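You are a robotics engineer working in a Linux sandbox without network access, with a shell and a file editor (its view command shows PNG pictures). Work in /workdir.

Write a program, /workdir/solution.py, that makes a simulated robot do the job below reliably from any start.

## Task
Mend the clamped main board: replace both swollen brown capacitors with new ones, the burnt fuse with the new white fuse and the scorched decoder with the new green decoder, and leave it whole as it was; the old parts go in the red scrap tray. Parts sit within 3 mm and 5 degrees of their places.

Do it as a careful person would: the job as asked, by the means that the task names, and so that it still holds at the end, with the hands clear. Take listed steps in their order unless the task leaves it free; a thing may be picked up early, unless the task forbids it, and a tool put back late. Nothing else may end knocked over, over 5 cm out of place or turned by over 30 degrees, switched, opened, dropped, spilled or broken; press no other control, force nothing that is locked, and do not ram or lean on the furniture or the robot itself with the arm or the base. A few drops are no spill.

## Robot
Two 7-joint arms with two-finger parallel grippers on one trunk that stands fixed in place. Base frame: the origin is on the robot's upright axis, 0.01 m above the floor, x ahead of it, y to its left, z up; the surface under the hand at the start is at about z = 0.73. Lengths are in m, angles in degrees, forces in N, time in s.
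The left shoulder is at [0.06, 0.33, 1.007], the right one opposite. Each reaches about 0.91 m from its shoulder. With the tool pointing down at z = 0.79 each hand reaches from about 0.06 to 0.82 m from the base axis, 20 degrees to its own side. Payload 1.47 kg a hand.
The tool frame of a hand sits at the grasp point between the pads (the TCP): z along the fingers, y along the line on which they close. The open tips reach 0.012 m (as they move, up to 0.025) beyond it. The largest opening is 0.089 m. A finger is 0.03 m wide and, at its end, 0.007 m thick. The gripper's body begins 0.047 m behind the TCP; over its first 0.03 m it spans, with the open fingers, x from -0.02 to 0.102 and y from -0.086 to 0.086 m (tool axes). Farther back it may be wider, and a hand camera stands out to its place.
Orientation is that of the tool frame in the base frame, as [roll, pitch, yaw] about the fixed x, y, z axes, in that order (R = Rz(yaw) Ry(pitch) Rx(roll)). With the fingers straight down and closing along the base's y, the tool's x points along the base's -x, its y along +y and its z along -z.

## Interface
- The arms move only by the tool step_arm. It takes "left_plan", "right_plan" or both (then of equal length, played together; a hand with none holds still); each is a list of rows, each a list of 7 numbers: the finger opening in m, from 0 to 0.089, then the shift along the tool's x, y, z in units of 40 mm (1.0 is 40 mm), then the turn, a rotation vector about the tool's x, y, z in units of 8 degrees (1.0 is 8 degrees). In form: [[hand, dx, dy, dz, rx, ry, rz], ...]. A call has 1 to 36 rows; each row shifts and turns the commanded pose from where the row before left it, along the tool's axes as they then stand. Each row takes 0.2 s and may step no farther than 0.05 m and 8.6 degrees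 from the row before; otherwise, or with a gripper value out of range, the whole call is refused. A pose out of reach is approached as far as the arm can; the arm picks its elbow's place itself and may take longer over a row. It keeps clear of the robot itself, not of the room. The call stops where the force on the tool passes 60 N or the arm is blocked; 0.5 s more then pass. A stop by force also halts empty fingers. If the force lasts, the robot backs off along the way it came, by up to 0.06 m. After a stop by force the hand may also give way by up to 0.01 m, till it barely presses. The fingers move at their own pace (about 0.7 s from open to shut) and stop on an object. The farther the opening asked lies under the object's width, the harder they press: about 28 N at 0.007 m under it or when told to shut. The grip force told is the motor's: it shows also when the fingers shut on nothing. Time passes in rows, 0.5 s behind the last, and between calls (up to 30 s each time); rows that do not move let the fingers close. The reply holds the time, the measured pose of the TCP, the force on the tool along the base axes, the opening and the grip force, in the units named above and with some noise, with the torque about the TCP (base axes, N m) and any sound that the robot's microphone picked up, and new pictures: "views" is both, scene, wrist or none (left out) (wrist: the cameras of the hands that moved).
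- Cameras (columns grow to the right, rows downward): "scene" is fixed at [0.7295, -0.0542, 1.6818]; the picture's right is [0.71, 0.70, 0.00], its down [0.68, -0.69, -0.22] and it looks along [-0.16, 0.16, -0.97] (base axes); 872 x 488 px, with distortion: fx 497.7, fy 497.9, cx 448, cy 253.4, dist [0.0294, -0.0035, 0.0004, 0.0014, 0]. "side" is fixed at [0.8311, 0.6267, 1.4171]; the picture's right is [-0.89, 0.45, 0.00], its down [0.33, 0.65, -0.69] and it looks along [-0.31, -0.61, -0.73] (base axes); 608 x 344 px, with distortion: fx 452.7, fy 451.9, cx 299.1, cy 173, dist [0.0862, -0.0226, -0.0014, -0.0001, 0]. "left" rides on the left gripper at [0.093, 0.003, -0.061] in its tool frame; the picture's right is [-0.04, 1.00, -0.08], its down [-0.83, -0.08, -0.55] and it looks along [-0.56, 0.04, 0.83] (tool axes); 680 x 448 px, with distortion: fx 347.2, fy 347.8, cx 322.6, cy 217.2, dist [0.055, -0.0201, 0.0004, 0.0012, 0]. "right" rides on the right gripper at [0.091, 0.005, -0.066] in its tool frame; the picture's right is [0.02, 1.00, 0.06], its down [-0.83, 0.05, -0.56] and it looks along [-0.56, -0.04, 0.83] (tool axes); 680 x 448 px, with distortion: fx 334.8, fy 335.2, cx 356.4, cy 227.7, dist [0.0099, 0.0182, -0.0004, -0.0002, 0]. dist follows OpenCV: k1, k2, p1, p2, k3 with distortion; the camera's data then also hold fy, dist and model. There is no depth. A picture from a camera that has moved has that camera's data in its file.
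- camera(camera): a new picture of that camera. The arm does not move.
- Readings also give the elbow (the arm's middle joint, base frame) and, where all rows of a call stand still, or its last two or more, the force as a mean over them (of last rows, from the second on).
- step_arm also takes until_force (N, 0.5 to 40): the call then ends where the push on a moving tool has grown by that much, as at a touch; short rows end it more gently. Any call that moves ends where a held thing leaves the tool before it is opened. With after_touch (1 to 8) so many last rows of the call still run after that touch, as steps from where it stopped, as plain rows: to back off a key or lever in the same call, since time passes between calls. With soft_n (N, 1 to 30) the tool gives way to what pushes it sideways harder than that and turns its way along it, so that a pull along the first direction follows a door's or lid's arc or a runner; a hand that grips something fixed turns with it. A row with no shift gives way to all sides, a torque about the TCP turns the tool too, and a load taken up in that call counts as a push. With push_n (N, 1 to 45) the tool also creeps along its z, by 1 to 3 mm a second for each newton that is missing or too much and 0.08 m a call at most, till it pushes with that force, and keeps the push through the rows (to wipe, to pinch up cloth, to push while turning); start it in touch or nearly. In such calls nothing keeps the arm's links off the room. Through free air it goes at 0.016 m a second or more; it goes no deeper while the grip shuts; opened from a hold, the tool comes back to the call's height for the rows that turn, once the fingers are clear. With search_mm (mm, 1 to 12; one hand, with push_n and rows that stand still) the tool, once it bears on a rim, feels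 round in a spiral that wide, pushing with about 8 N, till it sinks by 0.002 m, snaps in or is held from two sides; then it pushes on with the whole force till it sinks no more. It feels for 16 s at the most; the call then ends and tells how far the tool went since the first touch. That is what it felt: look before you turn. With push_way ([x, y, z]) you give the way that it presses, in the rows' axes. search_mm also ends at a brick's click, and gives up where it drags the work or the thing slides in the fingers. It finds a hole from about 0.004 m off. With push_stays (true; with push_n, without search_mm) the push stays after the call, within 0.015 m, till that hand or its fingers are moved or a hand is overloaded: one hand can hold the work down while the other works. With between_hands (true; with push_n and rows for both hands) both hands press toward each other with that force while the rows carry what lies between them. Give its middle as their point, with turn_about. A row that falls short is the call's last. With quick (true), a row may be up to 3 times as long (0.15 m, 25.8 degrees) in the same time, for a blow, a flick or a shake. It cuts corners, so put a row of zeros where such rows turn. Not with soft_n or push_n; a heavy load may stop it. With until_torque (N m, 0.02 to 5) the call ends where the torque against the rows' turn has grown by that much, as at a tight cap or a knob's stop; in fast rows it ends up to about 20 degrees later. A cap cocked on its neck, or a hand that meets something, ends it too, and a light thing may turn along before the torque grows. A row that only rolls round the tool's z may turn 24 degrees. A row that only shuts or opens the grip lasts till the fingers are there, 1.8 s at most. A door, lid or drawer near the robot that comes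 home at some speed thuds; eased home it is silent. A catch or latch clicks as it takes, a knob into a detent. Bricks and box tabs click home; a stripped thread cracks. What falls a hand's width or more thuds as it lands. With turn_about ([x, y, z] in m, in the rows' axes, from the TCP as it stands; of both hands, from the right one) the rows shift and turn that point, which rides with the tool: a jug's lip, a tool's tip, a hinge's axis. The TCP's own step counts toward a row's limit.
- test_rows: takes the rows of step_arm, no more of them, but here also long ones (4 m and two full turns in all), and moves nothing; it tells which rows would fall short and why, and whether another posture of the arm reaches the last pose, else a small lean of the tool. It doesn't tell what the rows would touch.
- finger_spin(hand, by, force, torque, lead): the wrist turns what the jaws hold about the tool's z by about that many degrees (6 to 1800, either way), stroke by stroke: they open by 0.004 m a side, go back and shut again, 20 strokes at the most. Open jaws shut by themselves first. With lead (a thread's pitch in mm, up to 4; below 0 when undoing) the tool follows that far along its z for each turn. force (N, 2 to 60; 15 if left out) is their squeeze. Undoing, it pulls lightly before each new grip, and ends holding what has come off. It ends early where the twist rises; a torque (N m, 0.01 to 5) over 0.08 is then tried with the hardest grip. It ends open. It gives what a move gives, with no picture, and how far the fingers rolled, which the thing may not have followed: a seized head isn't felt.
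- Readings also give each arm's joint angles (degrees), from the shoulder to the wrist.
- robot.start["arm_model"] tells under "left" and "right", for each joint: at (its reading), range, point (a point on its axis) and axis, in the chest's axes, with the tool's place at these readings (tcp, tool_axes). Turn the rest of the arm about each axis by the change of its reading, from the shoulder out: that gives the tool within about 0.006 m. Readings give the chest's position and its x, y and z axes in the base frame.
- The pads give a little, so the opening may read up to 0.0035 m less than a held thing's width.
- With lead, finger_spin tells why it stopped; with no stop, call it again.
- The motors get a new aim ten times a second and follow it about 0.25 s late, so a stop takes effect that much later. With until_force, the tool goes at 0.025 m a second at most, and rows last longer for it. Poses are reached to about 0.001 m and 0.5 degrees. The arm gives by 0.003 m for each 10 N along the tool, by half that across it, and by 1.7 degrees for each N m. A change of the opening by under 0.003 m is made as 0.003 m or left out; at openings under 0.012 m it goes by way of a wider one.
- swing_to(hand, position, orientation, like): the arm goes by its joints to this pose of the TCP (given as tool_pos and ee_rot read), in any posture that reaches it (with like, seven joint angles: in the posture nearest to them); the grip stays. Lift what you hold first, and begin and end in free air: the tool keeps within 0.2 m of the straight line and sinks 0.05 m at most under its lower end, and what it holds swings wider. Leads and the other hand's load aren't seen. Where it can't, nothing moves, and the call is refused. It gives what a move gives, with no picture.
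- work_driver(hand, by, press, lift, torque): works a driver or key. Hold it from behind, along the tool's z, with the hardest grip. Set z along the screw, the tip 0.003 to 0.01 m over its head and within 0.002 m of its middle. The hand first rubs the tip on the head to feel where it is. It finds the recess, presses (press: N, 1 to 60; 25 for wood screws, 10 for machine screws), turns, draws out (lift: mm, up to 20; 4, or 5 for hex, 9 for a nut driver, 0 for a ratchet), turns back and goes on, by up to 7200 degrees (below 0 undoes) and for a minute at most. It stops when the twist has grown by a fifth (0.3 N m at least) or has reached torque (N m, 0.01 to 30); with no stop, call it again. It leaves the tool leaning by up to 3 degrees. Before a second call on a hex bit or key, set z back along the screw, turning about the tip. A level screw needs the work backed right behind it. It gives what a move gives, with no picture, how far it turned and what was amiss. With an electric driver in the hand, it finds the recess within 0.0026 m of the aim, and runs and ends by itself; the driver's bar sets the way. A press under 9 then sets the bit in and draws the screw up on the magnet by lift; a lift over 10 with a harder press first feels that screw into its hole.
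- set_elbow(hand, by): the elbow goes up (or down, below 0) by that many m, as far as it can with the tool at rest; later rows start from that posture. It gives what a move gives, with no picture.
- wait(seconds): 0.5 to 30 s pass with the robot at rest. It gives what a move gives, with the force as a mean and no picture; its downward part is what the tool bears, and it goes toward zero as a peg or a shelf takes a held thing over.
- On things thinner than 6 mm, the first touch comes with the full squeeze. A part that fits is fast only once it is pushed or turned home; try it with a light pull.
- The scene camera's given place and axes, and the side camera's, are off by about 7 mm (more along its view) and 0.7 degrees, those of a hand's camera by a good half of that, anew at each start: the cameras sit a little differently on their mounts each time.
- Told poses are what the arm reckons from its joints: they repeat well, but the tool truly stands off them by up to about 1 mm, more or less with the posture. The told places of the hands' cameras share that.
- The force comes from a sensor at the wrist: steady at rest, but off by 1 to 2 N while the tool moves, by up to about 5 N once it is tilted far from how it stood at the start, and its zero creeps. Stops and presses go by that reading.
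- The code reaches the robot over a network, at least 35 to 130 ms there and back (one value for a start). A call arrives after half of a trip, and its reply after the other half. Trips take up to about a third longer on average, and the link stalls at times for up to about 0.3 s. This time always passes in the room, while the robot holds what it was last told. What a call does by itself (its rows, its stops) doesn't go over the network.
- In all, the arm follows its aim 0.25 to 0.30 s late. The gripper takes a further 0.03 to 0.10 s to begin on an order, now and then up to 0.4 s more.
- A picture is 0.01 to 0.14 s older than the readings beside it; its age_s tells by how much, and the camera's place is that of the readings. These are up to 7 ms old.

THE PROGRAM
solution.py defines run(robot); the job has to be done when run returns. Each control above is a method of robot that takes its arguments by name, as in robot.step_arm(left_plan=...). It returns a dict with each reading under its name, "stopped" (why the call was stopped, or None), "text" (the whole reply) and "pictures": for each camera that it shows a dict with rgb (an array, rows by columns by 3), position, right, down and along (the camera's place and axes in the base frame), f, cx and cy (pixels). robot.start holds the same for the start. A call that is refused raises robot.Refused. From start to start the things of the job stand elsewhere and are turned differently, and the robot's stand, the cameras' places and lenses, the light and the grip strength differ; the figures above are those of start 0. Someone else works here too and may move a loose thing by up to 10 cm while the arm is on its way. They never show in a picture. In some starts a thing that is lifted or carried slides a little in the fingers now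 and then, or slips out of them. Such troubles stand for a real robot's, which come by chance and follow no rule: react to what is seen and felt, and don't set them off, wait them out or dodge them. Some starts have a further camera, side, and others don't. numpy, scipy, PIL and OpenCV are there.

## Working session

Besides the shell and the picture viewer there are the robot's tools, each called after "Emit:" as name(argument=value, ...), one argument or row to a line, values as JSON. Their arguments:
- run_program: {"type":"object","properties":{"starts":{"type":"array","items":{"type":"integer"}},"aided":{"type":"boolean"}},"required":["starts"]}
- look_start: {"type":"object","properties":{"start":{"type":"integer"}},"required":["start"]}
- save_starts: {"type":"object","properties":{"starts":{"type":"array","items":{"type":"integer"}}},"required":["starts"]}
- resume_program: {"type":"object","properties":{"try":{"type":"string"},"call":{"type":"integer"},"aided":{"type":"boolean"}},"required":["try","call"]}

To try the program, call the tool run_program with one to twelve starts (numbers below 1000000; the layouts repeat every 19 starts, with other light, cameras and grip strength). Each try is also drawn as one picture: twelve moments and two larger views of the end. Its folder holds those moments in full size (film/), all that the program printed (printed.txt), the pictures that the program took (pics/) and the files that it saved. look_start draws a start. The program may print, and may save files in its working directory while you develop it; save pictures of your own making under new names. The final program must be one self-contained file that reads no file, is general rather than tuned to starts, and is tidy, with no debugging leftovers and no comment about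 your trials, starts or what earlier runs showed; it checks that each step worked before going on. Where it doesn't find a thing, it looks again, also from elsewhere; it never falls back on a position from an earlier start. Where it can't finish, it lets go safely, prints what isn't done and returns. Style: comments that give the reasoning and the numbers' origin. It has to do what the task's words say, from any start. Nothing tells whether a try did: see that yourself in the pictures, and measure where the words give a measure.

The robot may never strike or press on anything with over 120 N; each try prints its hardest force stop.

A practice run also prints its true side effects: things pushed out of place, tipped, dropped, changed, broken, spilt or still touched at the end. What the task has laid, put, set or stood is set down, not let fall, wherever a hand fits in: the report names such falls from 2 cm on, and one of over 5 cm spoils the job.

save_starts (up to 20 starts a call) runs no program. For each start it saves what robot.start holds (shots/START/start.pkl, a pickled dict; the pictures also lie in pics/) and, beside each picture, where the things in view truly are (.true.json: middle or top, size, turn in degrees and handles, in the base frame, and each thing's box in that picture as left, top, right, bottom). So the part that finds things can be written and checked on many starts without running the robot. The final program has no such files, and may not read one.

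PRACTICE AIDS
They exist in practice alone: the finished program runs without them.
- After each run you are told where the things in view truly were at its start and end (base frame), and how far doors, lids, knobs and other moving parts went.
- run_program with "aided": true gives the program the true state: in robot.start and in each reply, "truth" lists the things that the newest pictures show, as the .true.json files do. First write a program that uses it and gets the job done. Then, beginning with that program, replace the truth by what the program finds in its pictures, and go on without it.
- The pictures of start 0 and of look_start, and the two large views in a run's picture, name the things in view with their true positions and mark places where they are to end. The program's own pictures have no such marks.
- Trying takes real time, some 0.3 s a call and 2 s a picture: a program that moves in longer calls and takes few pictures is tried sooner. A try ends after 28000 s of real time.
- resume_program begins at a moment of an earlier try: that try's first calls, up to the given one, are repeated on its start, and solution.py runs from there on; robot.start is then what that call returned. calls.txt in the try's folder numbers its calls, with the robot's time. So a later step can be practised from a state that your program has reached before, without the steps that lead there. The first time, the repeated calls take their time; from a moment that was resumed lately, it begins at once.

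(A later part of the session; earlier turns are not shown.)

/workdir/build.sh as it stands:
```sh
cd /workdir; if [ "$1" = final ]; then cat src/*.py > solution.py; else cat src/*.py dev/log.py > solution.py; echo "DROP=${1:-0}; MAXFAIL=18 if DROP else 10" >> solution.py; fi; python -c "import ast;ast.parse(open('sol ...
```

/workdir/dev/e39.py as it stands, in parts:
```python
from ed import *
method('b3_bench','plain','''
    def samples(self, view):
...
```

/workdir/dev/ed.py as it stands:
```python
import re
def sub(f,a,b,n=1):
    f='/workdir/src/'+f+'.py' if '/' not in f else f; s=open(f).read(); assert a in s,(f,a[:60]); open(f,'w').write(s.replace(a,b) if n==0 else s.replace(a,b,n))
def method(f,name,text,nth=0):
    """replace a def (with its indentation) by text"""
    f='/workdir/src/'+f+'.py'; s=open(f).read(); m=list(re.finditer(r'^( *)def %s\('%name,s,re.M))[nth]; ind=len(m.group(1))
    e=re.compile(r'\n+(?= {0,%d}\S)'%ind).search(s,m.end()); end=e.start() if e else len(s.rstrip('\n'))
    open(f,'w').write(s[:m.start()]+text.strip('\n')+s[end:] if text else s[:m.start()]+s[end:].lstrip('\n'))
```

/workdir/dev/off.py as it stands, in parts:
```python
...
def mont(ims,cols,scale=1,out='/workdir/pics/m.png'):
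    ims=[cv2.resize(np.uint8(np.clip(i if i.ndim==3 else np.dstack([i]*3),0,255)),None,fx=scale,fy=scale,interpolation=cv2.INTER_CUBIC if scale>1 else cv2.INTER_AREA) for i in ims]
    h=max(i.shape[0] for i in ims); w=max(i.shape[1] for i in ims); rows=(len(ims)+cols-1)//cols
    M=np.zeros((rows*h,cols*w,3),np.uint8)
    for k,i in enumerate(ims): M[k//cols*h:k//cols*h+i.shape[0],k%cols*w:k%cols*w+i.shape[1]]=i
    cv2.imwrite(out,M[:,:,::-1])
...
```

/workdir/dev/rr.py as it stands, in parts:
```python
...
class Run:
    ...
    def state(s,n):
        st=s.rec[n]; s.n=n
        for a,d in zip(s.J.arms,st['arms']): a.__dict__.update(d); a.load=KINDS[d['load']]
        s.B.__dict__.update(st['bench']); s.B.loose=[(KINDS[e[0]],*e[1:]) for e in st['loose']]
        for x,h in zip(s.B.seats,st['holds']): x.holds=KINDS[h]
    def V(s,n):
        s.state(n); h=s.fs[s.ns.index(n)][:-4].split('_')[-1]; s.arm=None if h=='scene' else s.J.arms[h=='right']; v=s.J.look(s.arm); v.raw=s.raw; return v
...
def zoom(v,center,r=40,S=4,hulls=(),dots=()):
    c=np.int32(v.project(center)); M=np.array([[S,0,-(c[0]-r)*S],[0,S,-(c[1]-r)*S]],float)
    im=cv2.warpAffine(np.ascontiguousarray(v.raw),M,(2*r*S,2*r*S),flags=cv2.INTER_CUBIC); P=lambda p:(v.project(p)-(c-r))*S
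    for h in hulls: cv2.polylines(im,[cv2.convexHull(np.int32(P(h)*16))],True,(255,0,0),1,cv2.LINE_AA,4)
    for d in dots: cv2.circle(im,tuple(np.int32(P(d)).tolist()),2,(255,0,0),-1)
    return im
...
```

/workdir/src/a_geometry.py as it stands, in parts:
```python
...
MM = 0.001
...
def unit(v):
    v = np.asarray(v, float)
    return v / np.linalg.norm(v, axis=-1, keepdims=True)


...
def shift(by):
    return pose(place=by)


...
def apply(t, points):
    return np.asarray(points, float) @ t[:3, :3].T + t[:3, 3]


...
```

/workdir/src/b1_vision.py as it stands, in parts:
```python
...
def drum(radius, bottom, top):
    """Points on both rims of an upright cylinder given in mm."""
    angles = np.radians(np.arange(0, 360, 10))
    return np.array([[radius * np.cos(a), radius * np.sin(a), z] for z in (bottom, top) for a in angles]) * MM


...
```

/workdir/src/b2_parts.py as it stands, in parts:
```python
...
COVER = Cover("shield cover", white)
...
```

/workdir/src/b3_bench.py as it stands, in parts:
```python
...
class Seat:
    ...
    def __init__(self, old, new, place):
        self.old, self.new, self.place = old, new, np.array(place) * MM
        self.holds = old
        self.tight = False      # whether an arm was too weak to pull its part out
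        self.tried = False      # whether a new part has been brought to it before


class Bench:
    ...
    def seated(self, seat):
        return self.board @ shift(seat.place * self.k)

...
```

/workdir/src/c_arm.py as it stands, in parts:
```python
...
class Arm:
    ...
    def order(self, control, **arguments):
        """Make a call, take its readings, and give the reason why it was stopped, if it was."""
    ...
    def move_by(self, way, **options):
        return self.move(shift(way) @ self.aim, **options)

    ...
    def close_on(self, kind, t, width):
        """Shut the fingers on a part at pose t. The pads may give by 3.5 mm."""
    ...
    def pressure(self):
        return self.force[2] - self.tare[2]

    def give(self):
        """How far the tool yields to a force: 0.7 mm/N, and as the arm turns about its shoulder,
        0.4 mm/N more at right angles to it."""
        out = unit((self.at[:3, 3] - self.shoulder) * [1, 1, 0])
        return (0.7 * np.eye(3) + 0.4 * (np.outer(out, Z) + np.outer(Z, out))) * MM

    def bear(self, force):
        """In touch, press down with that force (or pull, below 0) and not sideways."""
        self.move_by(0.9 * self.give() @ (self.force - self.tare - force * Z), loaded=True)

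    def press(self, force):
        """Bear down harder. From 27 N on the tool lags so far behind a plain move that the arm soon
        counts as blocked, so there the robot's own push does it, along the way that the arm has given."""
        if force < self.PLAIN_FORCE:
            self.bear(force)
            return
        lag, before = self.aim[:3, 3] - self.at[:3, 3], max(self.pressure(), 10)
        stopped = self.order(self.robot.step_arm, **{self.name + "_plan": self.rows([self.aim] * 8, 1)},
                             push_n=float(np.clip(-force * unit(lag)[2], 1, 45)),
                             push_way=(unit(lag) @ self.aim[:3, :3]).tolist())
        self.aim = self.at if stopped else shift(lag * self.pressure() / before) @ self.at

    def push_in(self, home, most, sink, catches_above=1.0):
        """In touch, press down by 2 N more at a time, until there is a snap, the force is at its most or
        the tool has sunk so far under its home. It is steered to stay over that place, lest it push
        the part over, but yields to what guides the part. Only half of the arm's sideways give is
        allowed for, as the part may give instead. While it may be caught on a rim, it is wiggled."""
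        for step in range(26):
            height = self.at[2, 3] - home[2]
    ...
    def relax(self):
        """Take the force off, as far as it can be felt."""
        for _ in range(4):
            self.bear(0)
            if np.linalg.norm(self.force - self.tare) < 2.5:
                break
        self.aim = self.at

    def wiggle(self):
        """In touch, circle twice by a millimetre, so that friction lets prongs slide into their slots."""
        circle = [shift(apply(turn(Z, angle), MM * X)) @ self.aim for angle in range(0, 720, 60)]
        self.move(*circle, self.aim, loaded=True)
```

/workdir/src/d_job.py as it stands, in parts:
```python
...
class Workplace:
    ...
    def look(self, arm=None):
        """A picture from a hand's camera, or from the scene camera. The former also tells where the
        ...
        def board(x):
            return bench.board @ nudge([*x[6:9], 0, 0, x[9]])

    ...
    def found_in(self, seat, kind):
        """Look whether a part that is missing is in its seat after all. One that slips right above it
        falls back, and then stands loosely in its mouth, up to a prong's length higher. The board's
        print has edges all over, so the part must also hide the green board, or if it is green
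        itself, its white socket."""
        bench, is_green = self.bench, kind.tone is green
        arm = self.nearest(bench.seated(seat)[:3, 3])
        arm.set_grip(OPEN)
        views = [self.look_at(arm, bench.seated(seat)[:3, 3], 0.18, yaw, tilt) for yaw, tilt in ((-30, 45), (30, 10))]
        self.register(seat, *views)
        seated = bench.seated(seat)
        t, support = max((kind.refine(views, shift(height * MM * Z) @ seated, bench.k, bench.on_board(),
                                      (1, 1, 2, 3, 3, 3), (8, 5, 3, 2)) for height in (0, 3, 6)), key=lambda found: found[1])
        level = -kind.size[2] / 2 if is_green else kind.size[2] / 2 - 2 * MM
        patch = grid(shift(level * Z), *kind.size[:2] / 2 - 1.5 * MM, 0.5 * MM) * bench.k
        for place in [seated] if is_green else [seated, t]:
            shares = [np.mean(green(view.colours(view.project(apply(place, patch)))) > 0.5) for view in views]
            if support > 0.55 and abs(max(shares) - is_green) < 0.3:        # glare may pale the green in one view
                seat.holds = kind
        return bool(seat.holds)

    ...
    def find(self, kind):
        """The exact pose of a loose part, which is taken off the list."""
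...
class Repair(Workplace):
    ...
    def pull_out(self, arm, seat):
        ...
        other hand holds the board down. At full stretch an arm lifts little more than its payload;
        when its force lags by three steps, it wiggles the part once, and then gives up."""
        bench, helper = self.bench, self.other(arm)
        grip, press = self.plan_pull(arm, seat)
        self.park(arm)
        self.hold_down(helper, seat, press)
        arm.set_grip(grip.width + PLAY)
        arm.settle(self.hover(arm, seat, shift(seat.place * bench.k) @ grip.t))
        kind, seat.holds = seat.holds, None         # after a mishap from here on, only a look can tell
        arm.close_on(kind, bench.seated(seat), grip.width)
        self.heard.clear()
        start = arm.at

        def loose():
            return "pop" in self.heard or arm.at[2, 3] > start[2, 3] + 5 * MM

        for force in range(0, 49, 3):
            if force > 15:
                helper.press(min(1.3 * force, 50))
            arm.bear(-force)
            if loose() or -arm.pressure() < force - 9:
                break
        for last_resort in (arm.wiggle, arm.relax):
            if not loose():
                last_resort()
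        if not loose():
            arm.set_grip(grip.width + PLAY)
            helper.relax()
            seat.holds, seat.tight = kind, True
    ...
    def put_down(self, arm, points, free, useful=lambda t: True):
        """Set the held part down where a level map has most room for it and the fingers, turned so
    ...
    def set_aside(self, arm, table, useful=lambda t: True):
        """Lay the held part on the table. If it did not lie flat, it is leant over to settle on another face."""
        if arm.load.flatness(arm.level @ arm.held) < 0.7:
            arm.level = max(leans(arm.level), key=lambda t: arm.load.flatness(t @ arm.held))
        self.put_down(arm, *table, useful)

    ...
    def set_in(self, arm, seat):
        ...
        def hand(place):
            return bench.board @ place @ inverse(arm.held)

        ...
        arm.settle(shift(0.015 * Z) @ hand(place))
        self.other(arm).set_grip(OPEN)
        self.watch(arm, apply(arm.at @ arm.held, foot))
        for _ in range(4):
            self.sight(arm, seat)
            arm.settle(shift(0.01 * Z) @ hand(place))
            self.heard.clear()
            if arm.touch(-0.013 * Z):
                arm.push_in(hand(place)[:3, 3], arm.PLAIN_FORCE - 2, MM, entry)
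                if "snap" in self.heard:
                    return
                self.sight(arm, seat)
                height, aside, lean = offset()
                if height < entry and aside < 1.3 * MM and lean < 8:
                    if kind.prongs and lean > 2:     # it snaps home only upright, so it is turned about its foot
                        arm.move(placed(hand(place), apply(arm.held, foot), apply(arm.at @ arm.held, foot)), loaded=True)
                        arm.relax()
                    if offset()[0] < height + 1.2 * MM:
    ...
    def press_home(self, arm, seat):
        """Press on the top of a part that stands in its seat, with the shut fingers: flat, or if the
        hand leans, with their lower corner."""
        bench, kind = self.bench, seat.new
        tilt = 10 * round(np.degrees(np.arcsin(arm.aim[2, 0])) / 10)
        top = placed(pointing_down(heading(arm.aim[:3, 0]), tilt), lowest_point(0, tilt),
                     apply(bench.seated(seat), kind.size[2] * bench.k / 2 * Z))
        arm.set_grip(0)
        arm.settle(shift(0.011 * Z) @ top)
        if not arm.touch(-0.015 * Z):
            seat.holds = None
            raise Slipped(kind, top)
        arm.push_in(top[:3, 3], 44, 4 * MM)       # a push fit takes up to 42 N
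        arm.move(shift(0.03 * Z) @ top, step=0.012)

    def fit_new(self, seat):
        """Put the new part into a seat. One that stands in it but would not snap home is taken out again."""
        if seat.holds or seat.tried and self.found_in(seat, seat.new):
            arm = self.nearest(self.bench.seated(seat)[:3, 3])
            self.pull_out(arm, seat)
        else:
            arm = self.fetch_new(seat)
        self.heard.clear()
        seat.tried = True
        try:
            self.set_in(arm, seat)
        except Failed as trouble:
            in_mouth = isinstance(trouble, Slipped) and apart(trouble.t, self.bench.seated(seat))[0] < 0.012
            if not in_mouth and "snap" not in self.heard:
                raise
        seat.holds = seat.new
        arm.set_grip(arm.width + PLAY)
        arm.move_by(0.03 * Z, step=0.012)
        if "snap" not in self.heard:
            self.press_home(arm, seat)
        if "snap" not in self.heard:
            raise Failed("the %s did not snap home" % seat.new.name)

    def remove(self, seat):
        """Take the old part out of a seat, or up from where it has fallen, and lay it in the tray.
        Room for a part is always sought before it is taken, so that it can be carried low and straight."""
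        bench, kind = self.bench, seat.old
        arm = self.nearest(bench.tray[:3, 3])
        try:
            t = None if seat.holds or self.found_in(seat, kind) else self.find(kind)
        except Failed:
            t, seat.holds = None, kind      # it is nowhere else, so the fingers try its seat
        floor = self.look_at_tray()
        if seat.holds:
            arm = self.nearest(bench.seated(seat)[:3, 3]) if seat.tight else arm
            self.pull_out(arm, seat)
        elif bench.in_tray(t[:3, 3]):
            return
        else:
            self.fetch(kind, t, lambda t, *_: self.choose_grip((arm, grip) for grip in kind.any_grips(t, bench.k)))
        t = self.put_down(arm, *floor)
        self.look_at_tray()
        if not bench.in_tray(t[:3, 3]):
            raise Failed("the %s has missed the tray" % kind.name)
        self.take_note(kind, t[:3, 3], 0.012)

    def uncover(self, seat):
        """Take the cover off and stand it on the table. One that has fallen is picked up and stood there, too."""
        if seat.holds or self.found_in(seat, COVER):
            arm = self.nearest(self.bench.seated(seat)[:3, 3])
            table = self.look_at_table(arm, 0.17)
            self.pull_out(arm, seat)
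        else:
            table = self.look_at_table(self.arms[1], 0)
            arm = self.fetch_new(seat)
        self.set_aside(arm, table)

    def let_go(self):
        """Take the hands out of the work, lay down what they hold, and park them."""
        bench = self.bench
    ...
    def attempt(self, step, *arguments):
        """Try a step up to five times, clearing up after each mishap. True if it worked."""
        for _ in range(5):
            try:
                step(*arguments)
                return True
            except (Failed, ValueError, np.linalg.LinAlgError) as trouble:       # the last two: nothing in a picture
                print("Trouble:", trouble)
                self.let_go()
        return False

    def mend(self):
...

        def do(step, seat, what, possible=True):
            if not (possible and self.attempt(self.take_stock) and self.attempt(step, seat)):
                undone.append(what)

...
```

```bash
cd /workdir/dev && cat > e43.py <<'EOF'
from ed import *
method('c_arm','press','''
    def press(self, force):
        """Bear down harder. From 27 N on the tool lags so far behind a plain move that the arm soon
        counts as blocked, so there the robot's own push does it, along the way that the arm has given.
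        That may count as blocked too, but only at its end, so it is given time to reach the force."""
        if force < self.PLAIN_FORCE:
            self.bear(force)
            return
        for gentler in (12, 21):
            if self.pressure() < gentler - 4:
                self.bear(gentler)
        lag, before = self.aim[:3, 3] - self.at[:3, 3], max(self.pressure(), 10)
        rows = self.rows([self.aim] * int(max(8, 5 + (force - before) / 2)), 1)
        stopped = self.order(self.robot.step_arm, **{self.name + "_plan": rows},
                             push_n=float(np.clip(-force * unit(lag)[2], 1, 45)),
                             push_way=(unit(lag) @ self.aim[:3, :3]).tolist())
        self.aim = self.at if stopped else shift(lag * self.pressure() / before) @ self.at
''')
method('c_arm','push_in','''
    def push_in(self, home, sink, catches_above=1.0):
        """In touch, press down by 2 N more at a time, until there is a snap, plain moves can do no more or
        the tool has sunk so far under its home. It is steered to stay over that place, lest it push
        the part over, but yields to what guides the part. Only half of the arm's sideways give is
        allowed for, as the part may give instead. While it may be caught on a rim, it is wiggled."""
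        for step in range(26):
            height = self.at[2, 3] - home[2]
            if "snap" in self.heard or self.pressure() > self.PLAIN_FORCE - 2 or height < -sink:
                break
            steer = 0.7 * (home - self.at[:3, 3]) + 0.25 * MM * (self.force - self.tare) - 1.1 * self.give() @ Z
            self.move_by([*steer[:2], -1.6 * MM], loaded=True)
            if step % 5 == 1 and height > catches_above:
                self.wiggle()
''')
sub('d_job','''                arm.push_in(hand(place)[:3, 3], arm.PLAIN_FORCE - 2, MM, entry)
''','''                arm.push_in(hand(place)[:3, 3], MM, entry)
                arm.relax()
''')
sub('d_job','''        arm.push_in(top[:3, 3], 44, 4 * MM)       # a push fit takes up to 42 N
''','''        arm.push_in(top[:3, 3], 4 * MM)
        for force in (32, 39, 47):      # a push fit takes up to about 42 N
            if "snap" not in self.heard and arm.at[2, 3] > top[2, 3] - 4 * MM:
                arm.press(force)
        arm.relax()
''')
sub('d_job','''            if loose() or -arm.pressure() < force - 9:''','''            if loose() or force > 15 and -arm.pressure() < force - 9:''')
sub('d_job','''        kind, seat.holds = seat.holds, None         # after a mishap from here on, only a look can tell
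        arm.close_on(kind, bench.seated(seat), grip.width)
''','''        kind, seat.holds, seat.unsure = seat.holds, None, False     # if the fingers miss, the seat is empty
        arm.close_on(kind, bench.seated(seat), grip.width)
        seat.unsure = True
''')
sub('d_job','if seat.holds or seat.tried and self.found_in(seat, seat.new):','if self.found_in(seat, seat.new):')
sub('d_job','        seat.tried = True\n','        seat.unsure = True\n')
sub('d_job','t = None if seat.holds or self.found_in(seat, kind) else self.find(kind)','t = None if self.found_in(seat, kind) else self.find(kind)')
sub('d_job','if seat.holds or self.found_in(seat, COVER):','if self.found_in(seat, COVER):')
sub('d_job','''        t = self.put_down(arm, *floor)
''','''        t, seat.unsure = self.put_down(arm, *floor), False
''')
sub('d_job','''        self.set_aside(arm, table)

''','''        self.set_aside(arm, table)
        seat.unsure = False

''')
sub('d_job','''        """Look whether a part that is missing is in its seat after all. One that slips right above it
        falls back, and then stands loosely in its mouth, up to a prong's length higher. The board's
        print has edges all over, so the part must also hide the green board, or if it is green
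        itself, its white socket."""
        bench, is_green = self.bench, kind.tone is green
''','''        """Whether a part is in its seat; after a mishap, a look has to tell. One that slips right above
        the seat falls back, and then stands loosely in its mouth, up to a prong's length higher. The
        board's print has edges all over, so the part must also hide the green board, or if it is green
        itself, its white socket."""
        if seat.holds or not seat.unsure:
            return bool(seat.holds)
        bench, is_green = self.bench, kind.tone is green
''')
sub('b3_bench','self.tried = False      # whether a new part has been brought to it before','self.unsure = False     # whether a part may have slipped into it unseen')
sub('d_job','''up to five times, clearing up after each mishap. True if it worked."""
        for _ in range(5):''','''up to seven times, clearing up after each mishap. True if it worked."""
        for _ in range(7):''')
EOF
python e43.py; grep -n "tried\b\|unsure" ../src/*.py | grep -v '"""\|is tried\|are tried'; cd ..; sh build.sh; grep -n "camera" runs/030_start122/log.txt | awk -F: '$1>270 && $1<300'; grep -n "camera" runs/029_start112/log.txt | awk -F: '$1>560 && $1<600'
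```

```text
../src/b3_bench.py:12:        self.unsure = False     # whether a part may have slipped into it unseen
../src/d_job.py:394:        if seat.holds or not seat.unsure:
../src/d_job.py:506:        kind, seat.holds, seat.unsure = seat.holds, None, False     # if the fingers miss, the seat is empty
../src/d_job.py:508:        seat.unsure = True
../src/d_job.py:832:        seat.unsure = True
../src/d_job.py:864:        t, seat.unsure = self.put_down(arm, *floor), False
../src/d_job.py:880:        seat.unsure = False
288:217 camera right
289:218 camera left
567:371 camera left
568:372 camera right
```

```bash
cd /workdir/dev && python - <<'EOF'
from ed import *
sub('d_job','t, seat.unsure = self.put_down(arm, *floor), False','t = self.put_down(arm, *floor)')
sub('d_job','''        self.set_aside(arm, table)
        seat.unsure = False
''','''        self.set_aside(arm, table)
''')
sub('d_job','''        def do(step, seat, what, possible=True):
''','''        def do(step, seat, what, possible=True):
            seat.unsure = False
''')
EOF
python res.py 030_start122 218 'right.set_grip(right.width+PLAY); right.move_by(.03*Z,step=.012); J.press_home(right,B.capacitors[0]); print(J.heard)'
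```

```text
(no output)
```

Emit:
resume_program(
  try="030_start122",
  call=222,
)

```text
start 122: the program ran to its end; ended at 363 s after 29 calls; force stops 1, the hardest at 65 N; side effects: none; picture: runs/031_start122/film.png
truly, at the start (base frame, m): clamped main board middle [0.646, -0.008, 0.761], turned -80.0 degrees; new blue capacitor middle [0.81, 0.271, 0.746], turned 141.0 degrees; new blue capacitor middle [0.716, 0.169, 0.753], turned 139.0 degrees; new white fuse middle [0.556, 0.326, 0.746], turned -64.0 degrees; new green decoder middle [0.551, 0.102, 0.747], turned -10.0 degrees; tin shield cover middle [0.67, -0.049, 0.783], turned -80.0 degrees; swollen brown capacitor middle [0.609, 0.047, 0.785], turned -80.0 degrees; swollen brown capacitor middle [0.662, 0.057, 0.785], turned -80.0 degrees; burnt fuse middle [0.611, -0.013, 0.776], turned -80.0 degrees; red scrap tray top [0.677, -0.196, 0.747], turned -89.0 degrees; slate work mat middle [0.649, 0.032, 0.745], turned -89.0 degrees
truly, at the end (base frame, m): clamped main board middle [0.646, -0.008, 0.761], turned -80.0 degrees; new blue capacitor middle [0.81, 0.271, 0.746], turned 141.0 degrees; new blue capacitor middle [0.663, 0.057, 0.784], turned -80.0 degrees; new white fuse middle [0.556, 0.326, 0.746], turned -64.0 degrees; new green decoder middle [0.551, 0.102, 0.747], turned -10.0 degrees; tin shield cover middle [0.67, -0.049, 0.783], turned -80.0 degrees; swollen brown capacitor middle [0.66, -0.204, 0.764], turned -100.0 degrees; swollen brown capacitor middle [0.681, -0.196, 0.764], turned -138.0 degrees; burnt fuse middle [0.611, -0.013, 0.776], turned -80.0 degrees; red scrap tray top [0.677, -0.196, 0.747], turned -89.0 degrees; slate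 work mat middle [0.649, 0.032, 0.745], turned -89.0 degrees; red scrap tray middle [0.677, -0.196, 0.758], turned -89.0 degrees
{'snap'}
```

```bash
cd /workdir; tail -14 runs/031_start122/log.txt | cut -c1-220; grep -h "force on the tool\|passed" runs/0[23]*/log.txt | grep -v "^#" | cut -c1-200 | head
```

```text
16 351.3 st R 1  [670.6 65.2 832.6] F [0.1 0.3 16.6] w 0.0  
17 352.2 st R 1  [670.6 65.3 832.6] F [0.4 0.4 18.6] w 0.0  
18 353.0 st R 1  [670.7 65.5 832.4] F [0.7 0.5 19.5] w 0.0  
19 353.9 st R 1  [670.5 65.4 832.4] F [0.6 1.0 21.3] w 0.0  
20 354.8 st R 1  [670.2 65.3 832.3] F [0.4 1.1 23.3] w 0.0  
21 355.6 st R 1  [670.7 65.6 832.2] F [0.9 1.1 23.9] w 0.0  
22 356.5 st R 1  [670.7 65.5 832.1] F [0.9 1.3 25.8] w 0.0  
# lag [-5.6 -4.1 -25.1]
23 358.7 st R 8 push_n=30.827751429839804 [671.2 66.1 831.6] F [1.9 2.1 30.9] w 0.0  
# lag [-6.8 -5.0 -30.2]
24 360.8 st R 9 push_n=37.57132205511725 [670.0 64.7 828.8] F [-1.2 -0.5 3.4] w 0.0 stopped in row 8 (right hand): the force on the tool passed its limit at 65 N (the readings are from after the stop) snap
25 361.7 st R 1  [670.5 64.7 828.7] F [-0.4 -0.1 1.4] w 0.0  
26 363.1 st R 3  [670.5 65.3 858.3] F [0.3 0.0 0.3] w 0.0  
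# END real 48 s cpu 1
363 532.4 st L 8 push_n=38.13868285109073 [572.9 -34.4 834.7] F [-0.9 -0.2 2.4] w 0.0 stopped in row 2 (left hand): the force on the tool passed its limit at 60 N (the readings are from after the stop
259 363.7 st L 8 push_n=35.22541994202371 [648.0 17.0 831.0] F [-1.6 0.5 2.7] w 0.0 stopped in row 4 (left hand): the force on the tool passed its limit at 60 N (the readings are from after the stop) 
477 760.0 st L 1  [616.2 38.6 831.2] F [0.0 0.2 1.3] w 0.0 stopped in row 1 (left hand): the force on the tool passed its limit at 60 N (the readings are from after the stop) snap
371 524.5 st R 8 push_n=38.088482821599186 [568.3 48.1 838.4] F [-0.2 -0.5 2.7] w 0.0 stopped in row 4 (right hand): the force on the tool passed its limit at 60 N (the readings are from after the sto
24 360.8 st R 9 push_n=37.57132205511725 [670.0 64.7 828.8] F [-1.2 -0.5 3.4] w 0.0 stopped in row 8 (right hand): the force on the tool passed its limit at 65 N (the readings are from after the stop)
```

```bash
cd /workdir; sh build.sh
```

```text
(no output)
```

Emit:
run_program(
  starts=[123,124,125,126,127,128,129,130],
)

```text
start 123: the program ran to its end; ended at 872 s after 568 calls; force stops 0; side effects: none; picture: runs/032_start123/film.png
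truly, at the start (base frame, m): clamped main board middle [0.639, 0.013, 0.758], turned -106.0 degrees; new blue capacitor middle [0.804, 0.285, 0.742], turned 97.0 degrees; new blue capacitor middle [0.736, 0.165, 0.75], turned 84.0 degrees; new white fuse middle [0.617, 0.268, 0.742], turned -137.0 degrees; new green decoder middle [0.593, 0.224, 0.743], turned 170.0 degrees; tin shield cover middle [0.644, -0.037, 0.782], turned -106.0 degrees; swollen brown capacitor middle [0.631, 0.083, 0.783], turned -106.0 degrees; swollen brown capacitor middle [0.685, 0.067, 0.783], turned -106.0 degrees; burnt fuse middle [0.604, 0.025, 0.773], turned -106.0 degrees; red scrap tray top [0.642, -0.209, 0.743], turned -97.0 degrees; red scrap tray middle [0.642, -0.209, 0.752], turned -97.0 degrees; blue cloth middle [0.562, -0.473, 0.752], its own corners [[0.685, -0.536, 0.732], [0.649, -0.456, 0.732], [0.506, -0.403, 0.732], [0.422, -0.537, 0.753]], 28% lying open; slate work mat middle [0.646, 0.032, 0.741], turned -97.0 degrees
truly, at the end (base frame, m): clamped main board middle [0.639, 0.013, 0.758], turned -106.0 degrees; new blue capacitor middle [0.685, 0.067, 0.783], turned -106.0 degrees; new blue capacitor middle [0.63, 0.083, 0.783], turned -106.0 degrees; new white fuse middle [0.604, 0.025, 0.774], turned -106.0 degrees; new green decoder middle [0.643, -0.037, 0.779], turned -105.0 degrees; tin shield cover middle [0.643, -0.037, 0.782], turned -106.0 degrees; swollen brown capacitor middle [0.662, -0.177, 0.754], turned -87.0 degrees; swollen brown capacitor middle [0.656, -0.232, 0.754], turned -146.0 degrees; burnt fuse middle [0.632, -0.2, 0.746], turned -145.0 degrees; scorched decoder middle [0.606, -0.233, 0.747], turned -94.0 degrees; red scrap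 tray top [0.642, -0.209, 0.743], turned -97.0 degrees; blue cloth middle [0.562, -0.473, 0.752], its own corners [[0.685, -0.536, 0.732], [0.649, -0.456, 0.732], [0.506, -0.403, 0.732], [0.422, -0.537, 0.753]], 28% lying open; red scrap tray middle [0.642, -0.209, 0.752], turned -97.0 degrees
The board is mended.

start 124: the program ran to its end; ended at 966 s after 619 calls; force stops 0; side effects: none; picture: runs/032_start124/film.png
truly, at the start (base frame, m): clamped main board middle [0.67, 0.0, 0.766], turned -89.0 degrees; new blue capacitor middle [0.8, 0.006, 0.75], turned 88.0 degrees; new blue capacitor middle [0.729, 0.159, 0.758], turned -146.0 degrees; new white fuse middle [0.777, 0.303, 0.75], turned 101.0 degrees; new green decoder middle [0.629, 0.237, 0.751], turned 62.0 degrees; tin shield cover middle [0.688, -0.046, 0.79], turned -89.0 degrees; swollen brown capacitor middle [0.641, 0.064, 0.791], turned -89.0 degrees; swollen brown capacitor middle [0.697, 0.065, 0.791], turned -89.0 degrees; burnt fuse middle [0.632, 0.001, 0.781], turned -89.0 degrees; red scrap tray top [0.675, -0.238, 0.752], turned -96.0 degrees; slate work mat middle [0.675, 0.002, 0.749], turned -96.0 degrees; red scrap tray middle [0.675, -0.238, 0.762], turned -96.0 degrees
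truly, at the end (base frame, m): clamped main board middle [0.669, 0.001, 0.766], turned -89.0 degrees; new blue capacitor middle [0.697, 0.066, 0.791], turned -89.0 degrees; new blue capacitor middle [0.64, 0.064, 0.791], turned -88.0 degrees; new white fuse middle [0.632, 0.002, 0.781], turned 91.0 degrees; new green decoder middle [0.687, -0.046, 0.787], turned -89.0 degrees; tin shield cover middle [0.687, -0.046, 0.79], turned -89.0 degrees; swollen brown capacitor middle [0.67, -0.255, 0.762], turned -129.0 degrees; swollen brown capacitor middle [0.707, -0.246, 0.762], turned -105.0 degrees; burnt fuse middle [0.629, -0.21, 0.755], turned -87.0 degrees; scorched decoder middle [0.682, -0.207, 0.755], turned -88.0 degrees; red scrap tray top [0.676, -0.238, 0.752], turned -96.0 degrees; blue cloth middle [0.6, -0.504, 0.76], its own corners [[0.724, -0.565, 0.74], [0.687, -0.486, 0.74], [0.543, -0.435, 0.74], [0.462, -0.571, 0.762]], 28% lying open; red scrap tray middle [0.676, -0.238, 0.762], turned -96.0 degrees
Trouble: the left hand missed the new capacitor
The board is mended.

start 125: the program ran to its end; ended at 948 s after 616 calls; force stops 0; side effects: none; picture: runs/032_start125/film.png
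truly, at the start (base frame, m): clamped main board middle [0.643, 0.049, 0.766], turned -84.0 degrees; new blue capacitor middle [0.709, 0.207, 0.758], turned -172.0 degrees; new blue capacitor middle [0.738, 0.072, 0.758], turned 139.0 degrees; new white fuse middle [0.633, 0.348, 0.75], turned -54.0 degrees; new green decoder middle [0.538, 0.032, 0.749], turned 136.0 degrees; tin shield cover middle [0.665, 0.004, 0.79], turned -84.0 degrees; swollen brown capacitor middle [0.61, 0.111, 0.791], turned -84.0 degrees; swollen brown capacitor middle [0.666, 0.116, 0.791], turned -84.0 degrees; burnt fuse middle [0.606, 0.048, 0.781], turned -84.0 degrees; red scrap tray top [0.679, -0.177, 0.752], turned -88.0 degrees; slate work mat middle [0.647, 0.061, 0.749], turned -88.0 degrees; red scrap tray middle [0.679, -0.177, 0.762], turned -88.0 degrees
truly, at the end (base frame, m): clamped main board middle [0.642, 0.05, 0.766], turned -85.0 degrees; new blue capacitor middle [0.609, 0.111, 0.791], turned -84.0 degrees; new blue capacitor middle [0.666, 0.117, 0.791], turned -85.0 degrees; new white fuse middle [0.605, 0.048, 0.782], turned -85.0 degrees; new green decoder middle [0.664, 0.004, 0.787], turned -84.0 degrees; tin shield cover middle [0.664, 0.004, 0.79], turned -85.0 degrees; swollen brown capacitor middle [0.657, -0.205, 0.762], turned 37.0 degrees; swollen brown capacitor middle [0.711, -0.195, 0.762], turned -130.0 degrees; burnt fuse middle [0.68, -0.161, 0.755], turned -179.0 degrees; scorched decoder middle [0.677, -0.154, 0.768], turned -89.0 degrees; red scrap tray top [0.679, -0.177, 0.752], turned -88.0 degrees; blue cloth middle [0.667, -0.453, 0.76], its own corners [[0.8, -0.49, 0.74], [0.749, -0.419, 0.74], [0.597, -0.396, 0.74], [0.543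, -0.545, 0.762]], 28% lying open; red scrap tray middle [0.679, -0.177, 0.762], turned -88.0 degrees
Trouble: something lies on the board
The board is mended.

start 126: the program ran to its end; ended at 916 s after 625 calls; force stops 0; side effects: none; picture: runs/032_start126/film.png
truly, at the start (base frame, m): clamped main board middle [0.616, -0.043, 0.765], turned -86.0 degrees; new blue capacitor middle [0.728, -0.107, 0.757], turned 145.0 degrees; new blue capacitor middle [0.716, 0.071, 0.757], turned 128.0 degrees; new white fuse middle [0.733, 0.238, 0.742], turned -167.0 degrees; new green decoder middle [0.492, 0.122, 0.743], turned 168.0 degrees; tin shield cover middle [0.636, -0.087, 0.787], turned -86.0 degrees; swollen brown capacitor middle [0.586, 0.017, 0.789], turned -86.0 degrees; swollen brown capacitor middle [0.64, 0.02, 0.789], turned -86.0 degrees; burnt fuse middle [0.581, -0.044, 0.78], turned -86.0 degrees; red scrap tray top [0.677, -0.29, 0.751], turned -86.0 degrees; slate work mat middle [0.639, -0.062, 0.748], turned -86.0 degrees; red scrap tray middle [0.677, -0.29, 0.761], turned -86.0 degrees
truly, at the end (base frame, m): clamped main board middle [0.616, -0.043, 0.765], turned -86.0 degrees; new blue capacitor middle [0.64, 0.021, 0.789], turned -86.0 degrees; new blue capacitor middle [0.585, 0.017, 0.789], turned -86.0 degrees; new white fuse middle [0.58, -0.043, 0.78], turned 94.0 degrees; new green decoder middle [0.636, -0.087, 0.785], turned -86.0 degrees; tin shield cover middle [0.636, -0.087, 0.787], turned -86.0 degrees; swollen brown capacitor middle [0.714, -0.281, 0.761], turned -88.0 degrees; swollen brown capacitor middle [0.654, -0.294, 0.761], turned -87.0 degrees; burnt fuse middle [0.698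, -0.323, 0.754], turned 178.0 degrees; scorched decoder middle [0.698, -0.315, 0.766], turned -91.0 degrees; red scrap tray top [0.677, -0.29, 0.751], turned -86.0 degrees; red scrap tray middle [0.677, -0.29, 0.761], turned -86.0 degrees; blue cloth middle [0.649, -0.573, 0.76], its own corners [[0.781, -0.613, 0.74], [0.731, -0.541, 0.74], [0.581, -0.515, 0.74], [0.523, -0.662, 0.761]], 28% lying open
The board is mended.

start 127: the program ran to its end; ended at 1056 s after 708 calls; force stops 0; side effects: none; picture: runs/032_start127/film.png
truly, at the start (base frame, m): clamped main board middle [0.603, -0.03, 0.764], turned -85.0 degrees; new blue capacitor middle [0.732, -0.025, 0.749], turned -3.0 degrees; new blue capacitor middle [0.743, 0.273, 0.749], turned -114.0 degrees; new white fuse middle [0.573, 0.216, 0.749], turned -166.0 degrees; new green decoder middle [0.546, 0.146, 0.75], turned -126.0 degrees; tin shield cover middle [0.624, -0.075, 0.788], turned -85.0 degrees; swollen brown capacitor middle [0.571, 0.032, 0.789], turned -85.0 degrees; swollen brown capacitor middle [0.627, 0.037, 0.789], turned -85.0 degrees; burnt fuse middle [0.566, -0.031, 0.78], turned -85.0 degrees; red scrap tray top [0.632, -0.276, 0.75], turned -90.0 degrees; slate work mat middle [0.607, -0.036, 0.747], turned -90.0 degrees; red scrap tray middle [0.632, -0.276, 0.76], turned -90.0 degrees
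truly, at the end (base frame, m): clamped main board middle [0.603, -0.03, 0.764], turned -86.0 degrees; new blue capacitor middle [0.627, 0.037, 0.789], turned -85.0 degrees; new blue capacitor middle [0.571, 0.033, 0.789], turned -85.0 degrees; new white fuse middle [0.566, -0.03, 0.78], turned -86.0 degrees; new green decoder middle [0.624, -0.075, 0.786], turned -85.0 degrees; tin shield cover middle [0.624, -0.075, 0.788], turned -85.0 degrees; swollen brown capacitor middle [0.665, -0.264, 0.764], turned -107.0 degrees; swollen brown capacitor middle [0.609, -0.277, 0.761], turned -73.0 degrees; burnt fuse middle [0.651, -0.304, 0.753], turned -101.0 degrees; scorched decoder middle [0.644, -0.306, 0.764], turned -86.0 degrees; red scrap tray top [0.632, -0.276, 0.75], turned -90.0 degrees; blue cloth middle [0.583, -0.547, 0.759], its own corners [[0.713, -0.596, 0.739], [0.668, -0.52, 0.739], [0.519, -0.484, 0.739], [0.452, -0.628, 0.76]], 28% lying open; red scrap tray middle [0.632, -0.276, 0.76], turned -90.0 degrees
The board is mended.

start 128: the program ran to its end; ended at 982 s after 652 calls; force stops 0; side effects: none; picture: runs/032_start128/film.png
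truly, at the start (base frame, m): clamped main board middle [0.606, 0.003, 0.764], turned -90.0 degrees; new blue capacitor middle [0.723, 0.043, 0.748], turned -144.0 degrees; new blue capacitor middle [0.714, 0.11, 0.748], turned 79.0 degrees; new white fuse middle [0.542, 0.214, 0.748], turned 148.0 degrees; new green decoder middle [0.471, 0.037, 0.746], turned 9.0 degrees; tin shield cover middle [0.623, -0.044, 0.787], turned -90.0 degrees; swollen brown capacitor middle [0.579, 0.068, 0.789], turned -90.0 degrees; swollen brown capacitor middle [0.636, 0.067, 0.789], turned -90.0 degrees; burnt fuse middle [0.569, 0.005, 0.779], turned -90.0 degrees; red scrap tray top [0.604, -0.255, 0.749], turned -91.0 degrees; slate work mat middle [0.584, -0.015, 0.747], turned -91.0 degrees; red scrap tray middle [0.604, -0.255, 0.759], turned -91.0 degrees
truly, at the end (base frame, m): clamped main board middle [0.606, 0.003, 0.764], turned -90.0 degrees; new blue capacitor middle [0.579, 0.068, 0.789], turned -90.0 degrees; new blue capacitor middle [0.635, 0.067, 0.789], turned -90.0 degrees; new white fuse middle [0.569, 0.005, 0.779], turned 90.0 degrees; new green decoder middle [0.623, -0.044, 0.785], turned -90.0 degrees; tin shield cover middle [0.623, -0.044, 0.787], turned -90.0 degrees; swollen brown capacitor middle [0.576, -0.294, 0.76], turned -83.0 degrees; swollen brown capacitor middle [0.586, -0.236, 0.76], turned -145.0 degrees; burnt fuse middle [0.616, -0.275, 0.752], turned -129.0 degrees; scorched decoder middle [0.622, -0.256, 0.763], turned -112.0 degrees; red scrap tray top [0.604, -0.255, 0.749], turned -91.0 degrees; blue cloth middle [0.549, -0.525, 0.758], its own corners [[0.678, -0.577, 0.738], [0.635, -0.5, 0.738], [0.487, -0.461, 0.738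], [0.417, -0.603, 0.759]], 28% lying open; red scrap tray middle [0.604, -0.255, 0.759], turned -91.0 degrees
The board is mended.

start 129: the program ran to its end; ended at 1084 s after 728 calls; force stops 0; side effects: none; picture: runs/032_start129/film.png
truly, at the start (base frame, m): clamped main board middle [0.583, 0.027, 0.775], turned -93.0 degrees; new blue capacitor middle [0.716, -0.05, 0.759], turned 0.0 degrees; new blue capacitor middle [0.713, 0.046, 0.759], turned -109.0 degrees; new white fuse middle [0.558, 0.344, 0.759], turned -77.0 degrees; new green decoder middle [0.47, 0.222, 0.756], turned 38.0 degrees; tin shield cover middle [0.599, -0.021, 0.799], turned -93.0 degrees; swollen brown capacitor middle [0.558, 0.095, 0.801], turned -93.0 degrees; swollen brown capacitor middle [0.616, 0.092, 0.801], turned -93.0 degrees; burnt fuse middle [0.545, 0.031, 0.791], turned -93.0 degrees; red scrap tray top [0.607, -0.182, 0.76], turned -92.0 degrees; red scrap tray middle [0.607, -0.182, 0.769], turned -92.0 degrees; slate work mat middle [0.591, 0.064, 0.758], turned -92.0 degrees; blue cloth middle [0.569, -0.451, 0.769], its own corners [[0.699, -0.499, 0.749], [0.653, -0.424, 0.749], [0.504, -0.389, 0.749], [0.438, -0.533, 0.77]], 28% lying open
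truly, at the end (base frame, m): clamped main board middle [0.583, 0.028, 0.775], turned -93.0 degrees; new blue capacitor middle [0.616, 0.092, 0.8], turned -93.0 degrees; new blue capacitor middle [0.559, 0.095, 0.801], turned -93.0 degrees; new white fuse middle [0.545, 0.032, 0.791], turned -93.0 degrees; new green decoder middle [0.599, -0.021, 0.797], turned -93.0 degrees; tin shield cover middle [0.599, -0.021, 0.799], turned -93.0 degrees; swollen brown capacitor middle [0.617, -0.185, 0.771], turned -24.0 degrees; swollen brown capacitor middle [0.592, -0.159, 0.771], turned -146.0 degrees; burnt fuse middle [0.651, -0.225, 0.763], turned -92.0 degrees; scorched decoder middle [0.591, -0.21, 0.764], turned -59.0 degrees; red scrap tray top [0.607, -0.182, 0.76], turned -92.0 degrees; blue cloth middle [0.569, -0.451, 0.769], its own corners [[0.699, -0.499, 0.749], [0.653, -0.424, 0.749], [0.504, -0.389, 0.749], [0.438, -0.533, 0.77]], 28% lying open; red scrap tray middle [0.607, -0.182, 0.769], turned -92.0 degrees
Trouble: the left hand missed the new decoder
The board is mended.

start 130: the program ran to its end; ended at 912 s after 612 calls; force stops 0; side effects: none; picture: runs/032_start130/film.png
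truly, at the start (base frame, m): clamped main board middle [0.57, -0.094, 0.775], turned -95.0 degrees; new blue capacitor middle [0.573, 0.071, 0.767], turned 11.0 degrees; new blue capacitor middle [0.724, 0.2, 0.759], turned 64.0 degrees; new white fuse middle [0.54, 0.206, 0.759], turned -148.0 degrees; new green decoder middle [0.484, 0.118, 0.76], turned 87.0 degrees; tin shield cover middle [0.583, -0.144, 0.799], turned -95.0 degrees; swollen brown capacitor middle [0.547, -0.026, 0.8], turned -95.0 degrees; swollen brown capacitor middle [0.605, -0.031, 0.8], turned -95.0 degrees; burnt fuse middle [0.532, -0.089, 0.791], turned -95.0 degrees; red scrap tray top [0.6, -0.299, 0.76], turned -90.0 degrees; slate work mat middle [0.577, -0.054, 0.757], turned -90.0 degrees; red scrap tray middle [0.6, -0.299, 0.771], turned -90.0 degrees
truly, at the end (base frame, m): clamped main board middle [0.569, -0.094, 0.775], turned -95.0 degrees; new blue capacitor middle [0.604, -0.031, 0.801], turned -94.0 degrees; new blue capacitor middle [0.547, -0.026, 0.801], turned -95.0 degrees; new white fuse middle [0.531, -0.089, 0.791], turned -95.0 degrees; new green decoder middle [0.583, -0.143, 0.797], turned -95.0 degrees; tin shield cover middle [0.583, -0.143, 0.799], turned -95.0 degrees; swollen brown capacitor middle [0.57, -0.272, 0.771], turned -126.0 degrees; swollen brown capacitor middle [0.625, -0.312, 0.771], turned -117.0 degrees; burnt fuse middle [0.582, -0.33, 0.763], turned -95.0 degrees; scorched decoder middle [0.605, -0.269, 0.764], turned -95.0 degrees; red scrap tray top [0.6, -0.299, 0.76], turned -90.0 degrees; blue cloth middle [0.542, -0.552, 0.769], its own corners [[0.672, -0.602, 0.749], [0.628, -0.526, 0.749], [0.479, -0.488, 0.749],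 [0.41, -0.631, 0.77]], 28% lying open; red scrap tray middle [0.6, -0.299, 0.771], turned -90.0 degrees
The board is mended.
```

```bash
cd /workdir; n=$(grep -n "something lies" runs/032_start125/log.txt | cut -d: -f1); ./ls2 032_start125 $((n-14)) $((n+28)) | cut -c1-170; grep -c "something lies on" runs/*/log.txt | grep -v ":0"
```

```text
>> uncover (seat:cover)
found_in -> True 0.0s
414 sw R 0 [350.4 -380.3 969.8] F [0.4 0 0.2] w 88.9 [-9 -35 0 148 0 67 -9] 
415 sw L 0 [429.1 184.7 931.8] F [0.3 -1.2 1] w 18.7 [20 -20 0 148 0 38 0] 
602:416 camera left
plan_pull -> (Grip(T([-8 0 21.2] [180 -20 0]) 41.1 c0.8) T([105.9 46.5 19.4] [-125 0 90])) 0.3s
417 sw L 0 [350 380.4 970.1] F [0.2 -0.6 0.6] w 18.7 [-9 -35 0 148 0 67 -9] 
418 R 1 [350.3 -380.1 969.5] F [-0.1 0.1 0] w 0 
419 sw R 0 [699.8 -50.6 857.7] F [-0.1 0 0] w 0 [7 52 1 69 59 69 -25] 
420 R 2 [700.5 -51.5 835.7] F [0 0.1 0] w 0 
608:421 camera right
422 R 2 until_=4 [699.6 -51.2 797.4] F [0.1 0.1 0.3] w 0 TOUCH 
FAILED in uncover something lies on the board
>> let_go ()
423 R 4 [699.4 -50.8 817.2] F [0 0 -0.1] w 0 
424 R 3 [699.3 -50 858.9] F [0 0 0.1] w 0 
425 sw R 0 [350.3 -380.3 969.7] F [0.4 0.4 0] w 0 [-9 -35 0 148 0 67 -9] 
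>> uncover (seat:cover)
found_in -> True 0.0s
426 sw L 0 [429.3 184.7 931.2] F [0.2 -0.9 0.6] w 18.7 [20 -20 1 148 0 38 0] 
620:427 camera left
plan_pull -> (Grip(T([0 0 22.6] [180 0 180]) 41.1 c0.0) T([102.3 0 21.8] [-135 0 90])) 0.3s
428 sw L 0 [349.2 380.2 970.7] F [0.1 -0.7 0.5] w 18.7 [-9 -35 0 148 0 67 -9] 
429 R 1 [350.1 -380.4 969.6] F [0.4 0.1 0.2] w 0 
430 sw R 0 [652.8 -51 858.4] F [0.2 0.1 0.2] w 0 [13 40 -1 85 54 61 -24] 
431 R 2 [653.2 -50.9 839.4] F [0 0.2 0.1] w 0 
626:432 camera right
433 R 2 until_=4 [653.6 -51.9 799.5] F [0.1 0.2 0.4] w 0 
434 R 6 until_=3 [653.7 -52 793.2] F [0 0.1 0.5] w 0 TOUCH 
435 R 1 [653 -52.4 793.4] F [3.9 1.2 9] w 0 
436 R 1 [653 -52.6 793.2] F [4.2 2.4 15.1] w 0 
437 L 1 [349.7 380.3 969.7] F [0.1 -0.7 0.5] w 55 
438 sw L 0 [664.5 5 857.5] F [0 -0.7 0.6] w 55 [29 51 -3 57 2 70 122] 
439 L 2 [664.9 5.5 856.4] F [-0.2 -0.5 0.5] w 55 
636:440 camera left
441 L 15 [665.4 4.7 811.8] F [0.1 -0.9 0.6] w 55 
442 L 12 [664.4 4.6 812.5] F [0.1 -0.7 0.6] w 55 
runs/032_start125/log.txt:1
```

View /workdir/runs/032_start125/film.png

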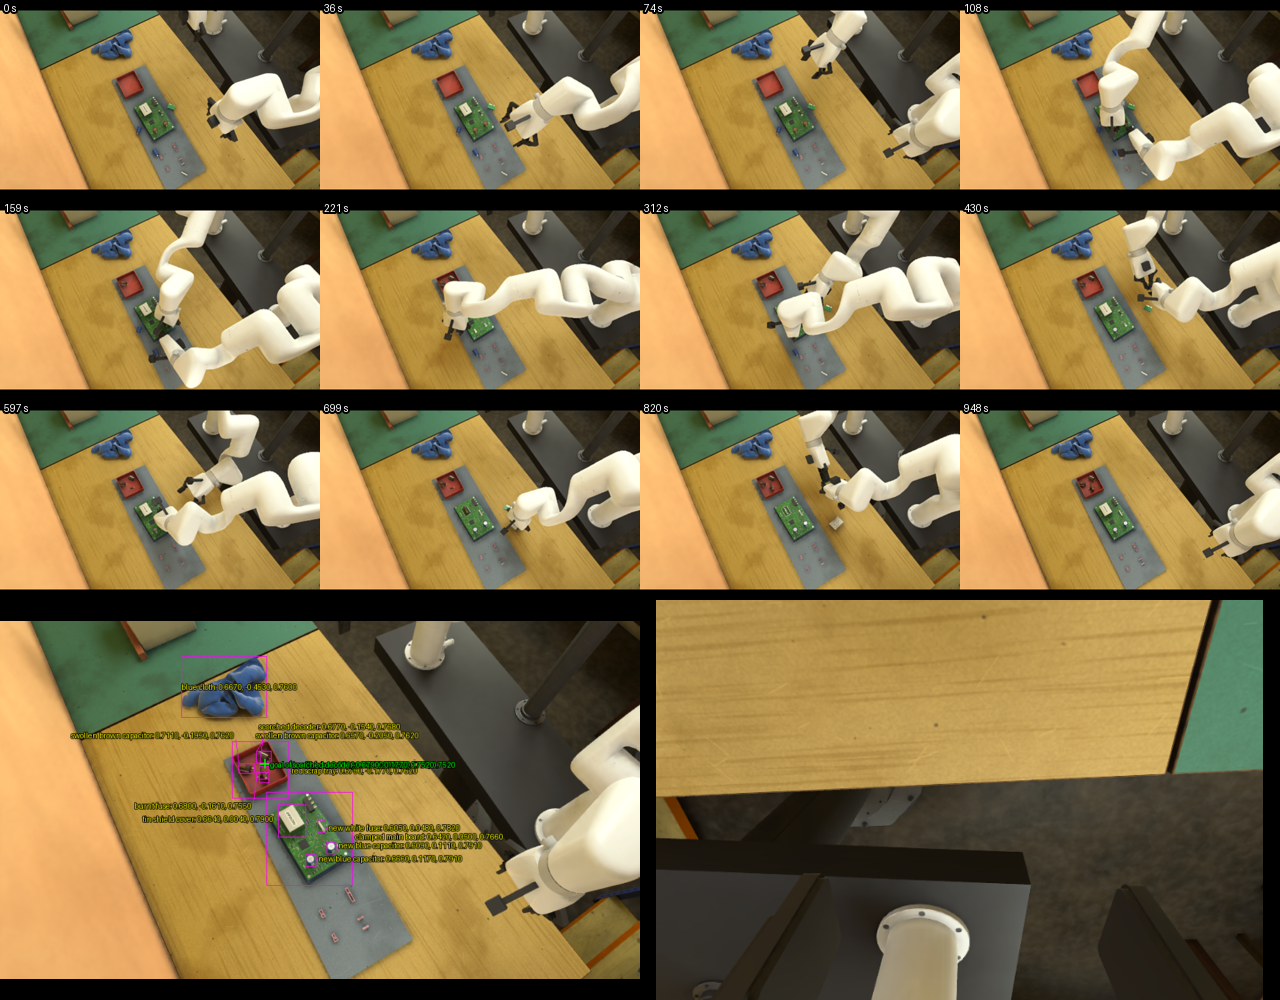

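```bash
cd /workdir/dev; cat > t47.py <<'EOF'
from rr import *
r=Run('032_start125'); ims=[]
ns=[n for n in r.ns if n<70][2:14]
r.state(421); board,k=r.B.board.copy(),r.B.k; ec=[a.eye_correction for a in r.J.arms]
for n in ns[:5]+[421]:
    r.V(n)
    for a,c in zip(r.J.arms,ec): a.eye_correction=c
    v=r.J.look(r.arm)
    for sx,sy in((1,1),(-1,-1)):
        c=np.array([70*sx,40*sy,0])*MM
        ims.append(zoom(v,apply(board,c*k),25,5,[apply(board,(drum(3,0,3)+c)*k)]))
mont(ims,6)
EOF
python t47.py
```

```text
Traceback (most recent call last):
  File "/workdir/dev/t47.py", line 11, in <module>
    ims.append(zoom(v,apply(board,c*k),25,5,[apply(board,(drum(3,0,3)+c)*k)]))
               ~~~~^^^^^^^^^^^^^^^^^^^^^^^^^^^^^^^^^^^^^^^^^^^^^^^^^^^^^^^^^^
  File "/workdir/dev/rr.py", line 27, in zoom
    im=cv2.warpAffine(np.ascontiguousarray(v.raw),M,(2*r*S,2*r*S),flags=cv2.INTER_CUBIC); P=lambda p:(v.project(p)-(c-r))*S
                                           ^^^^^
AttributeError: 'View' object has no attribute 'raw'
```

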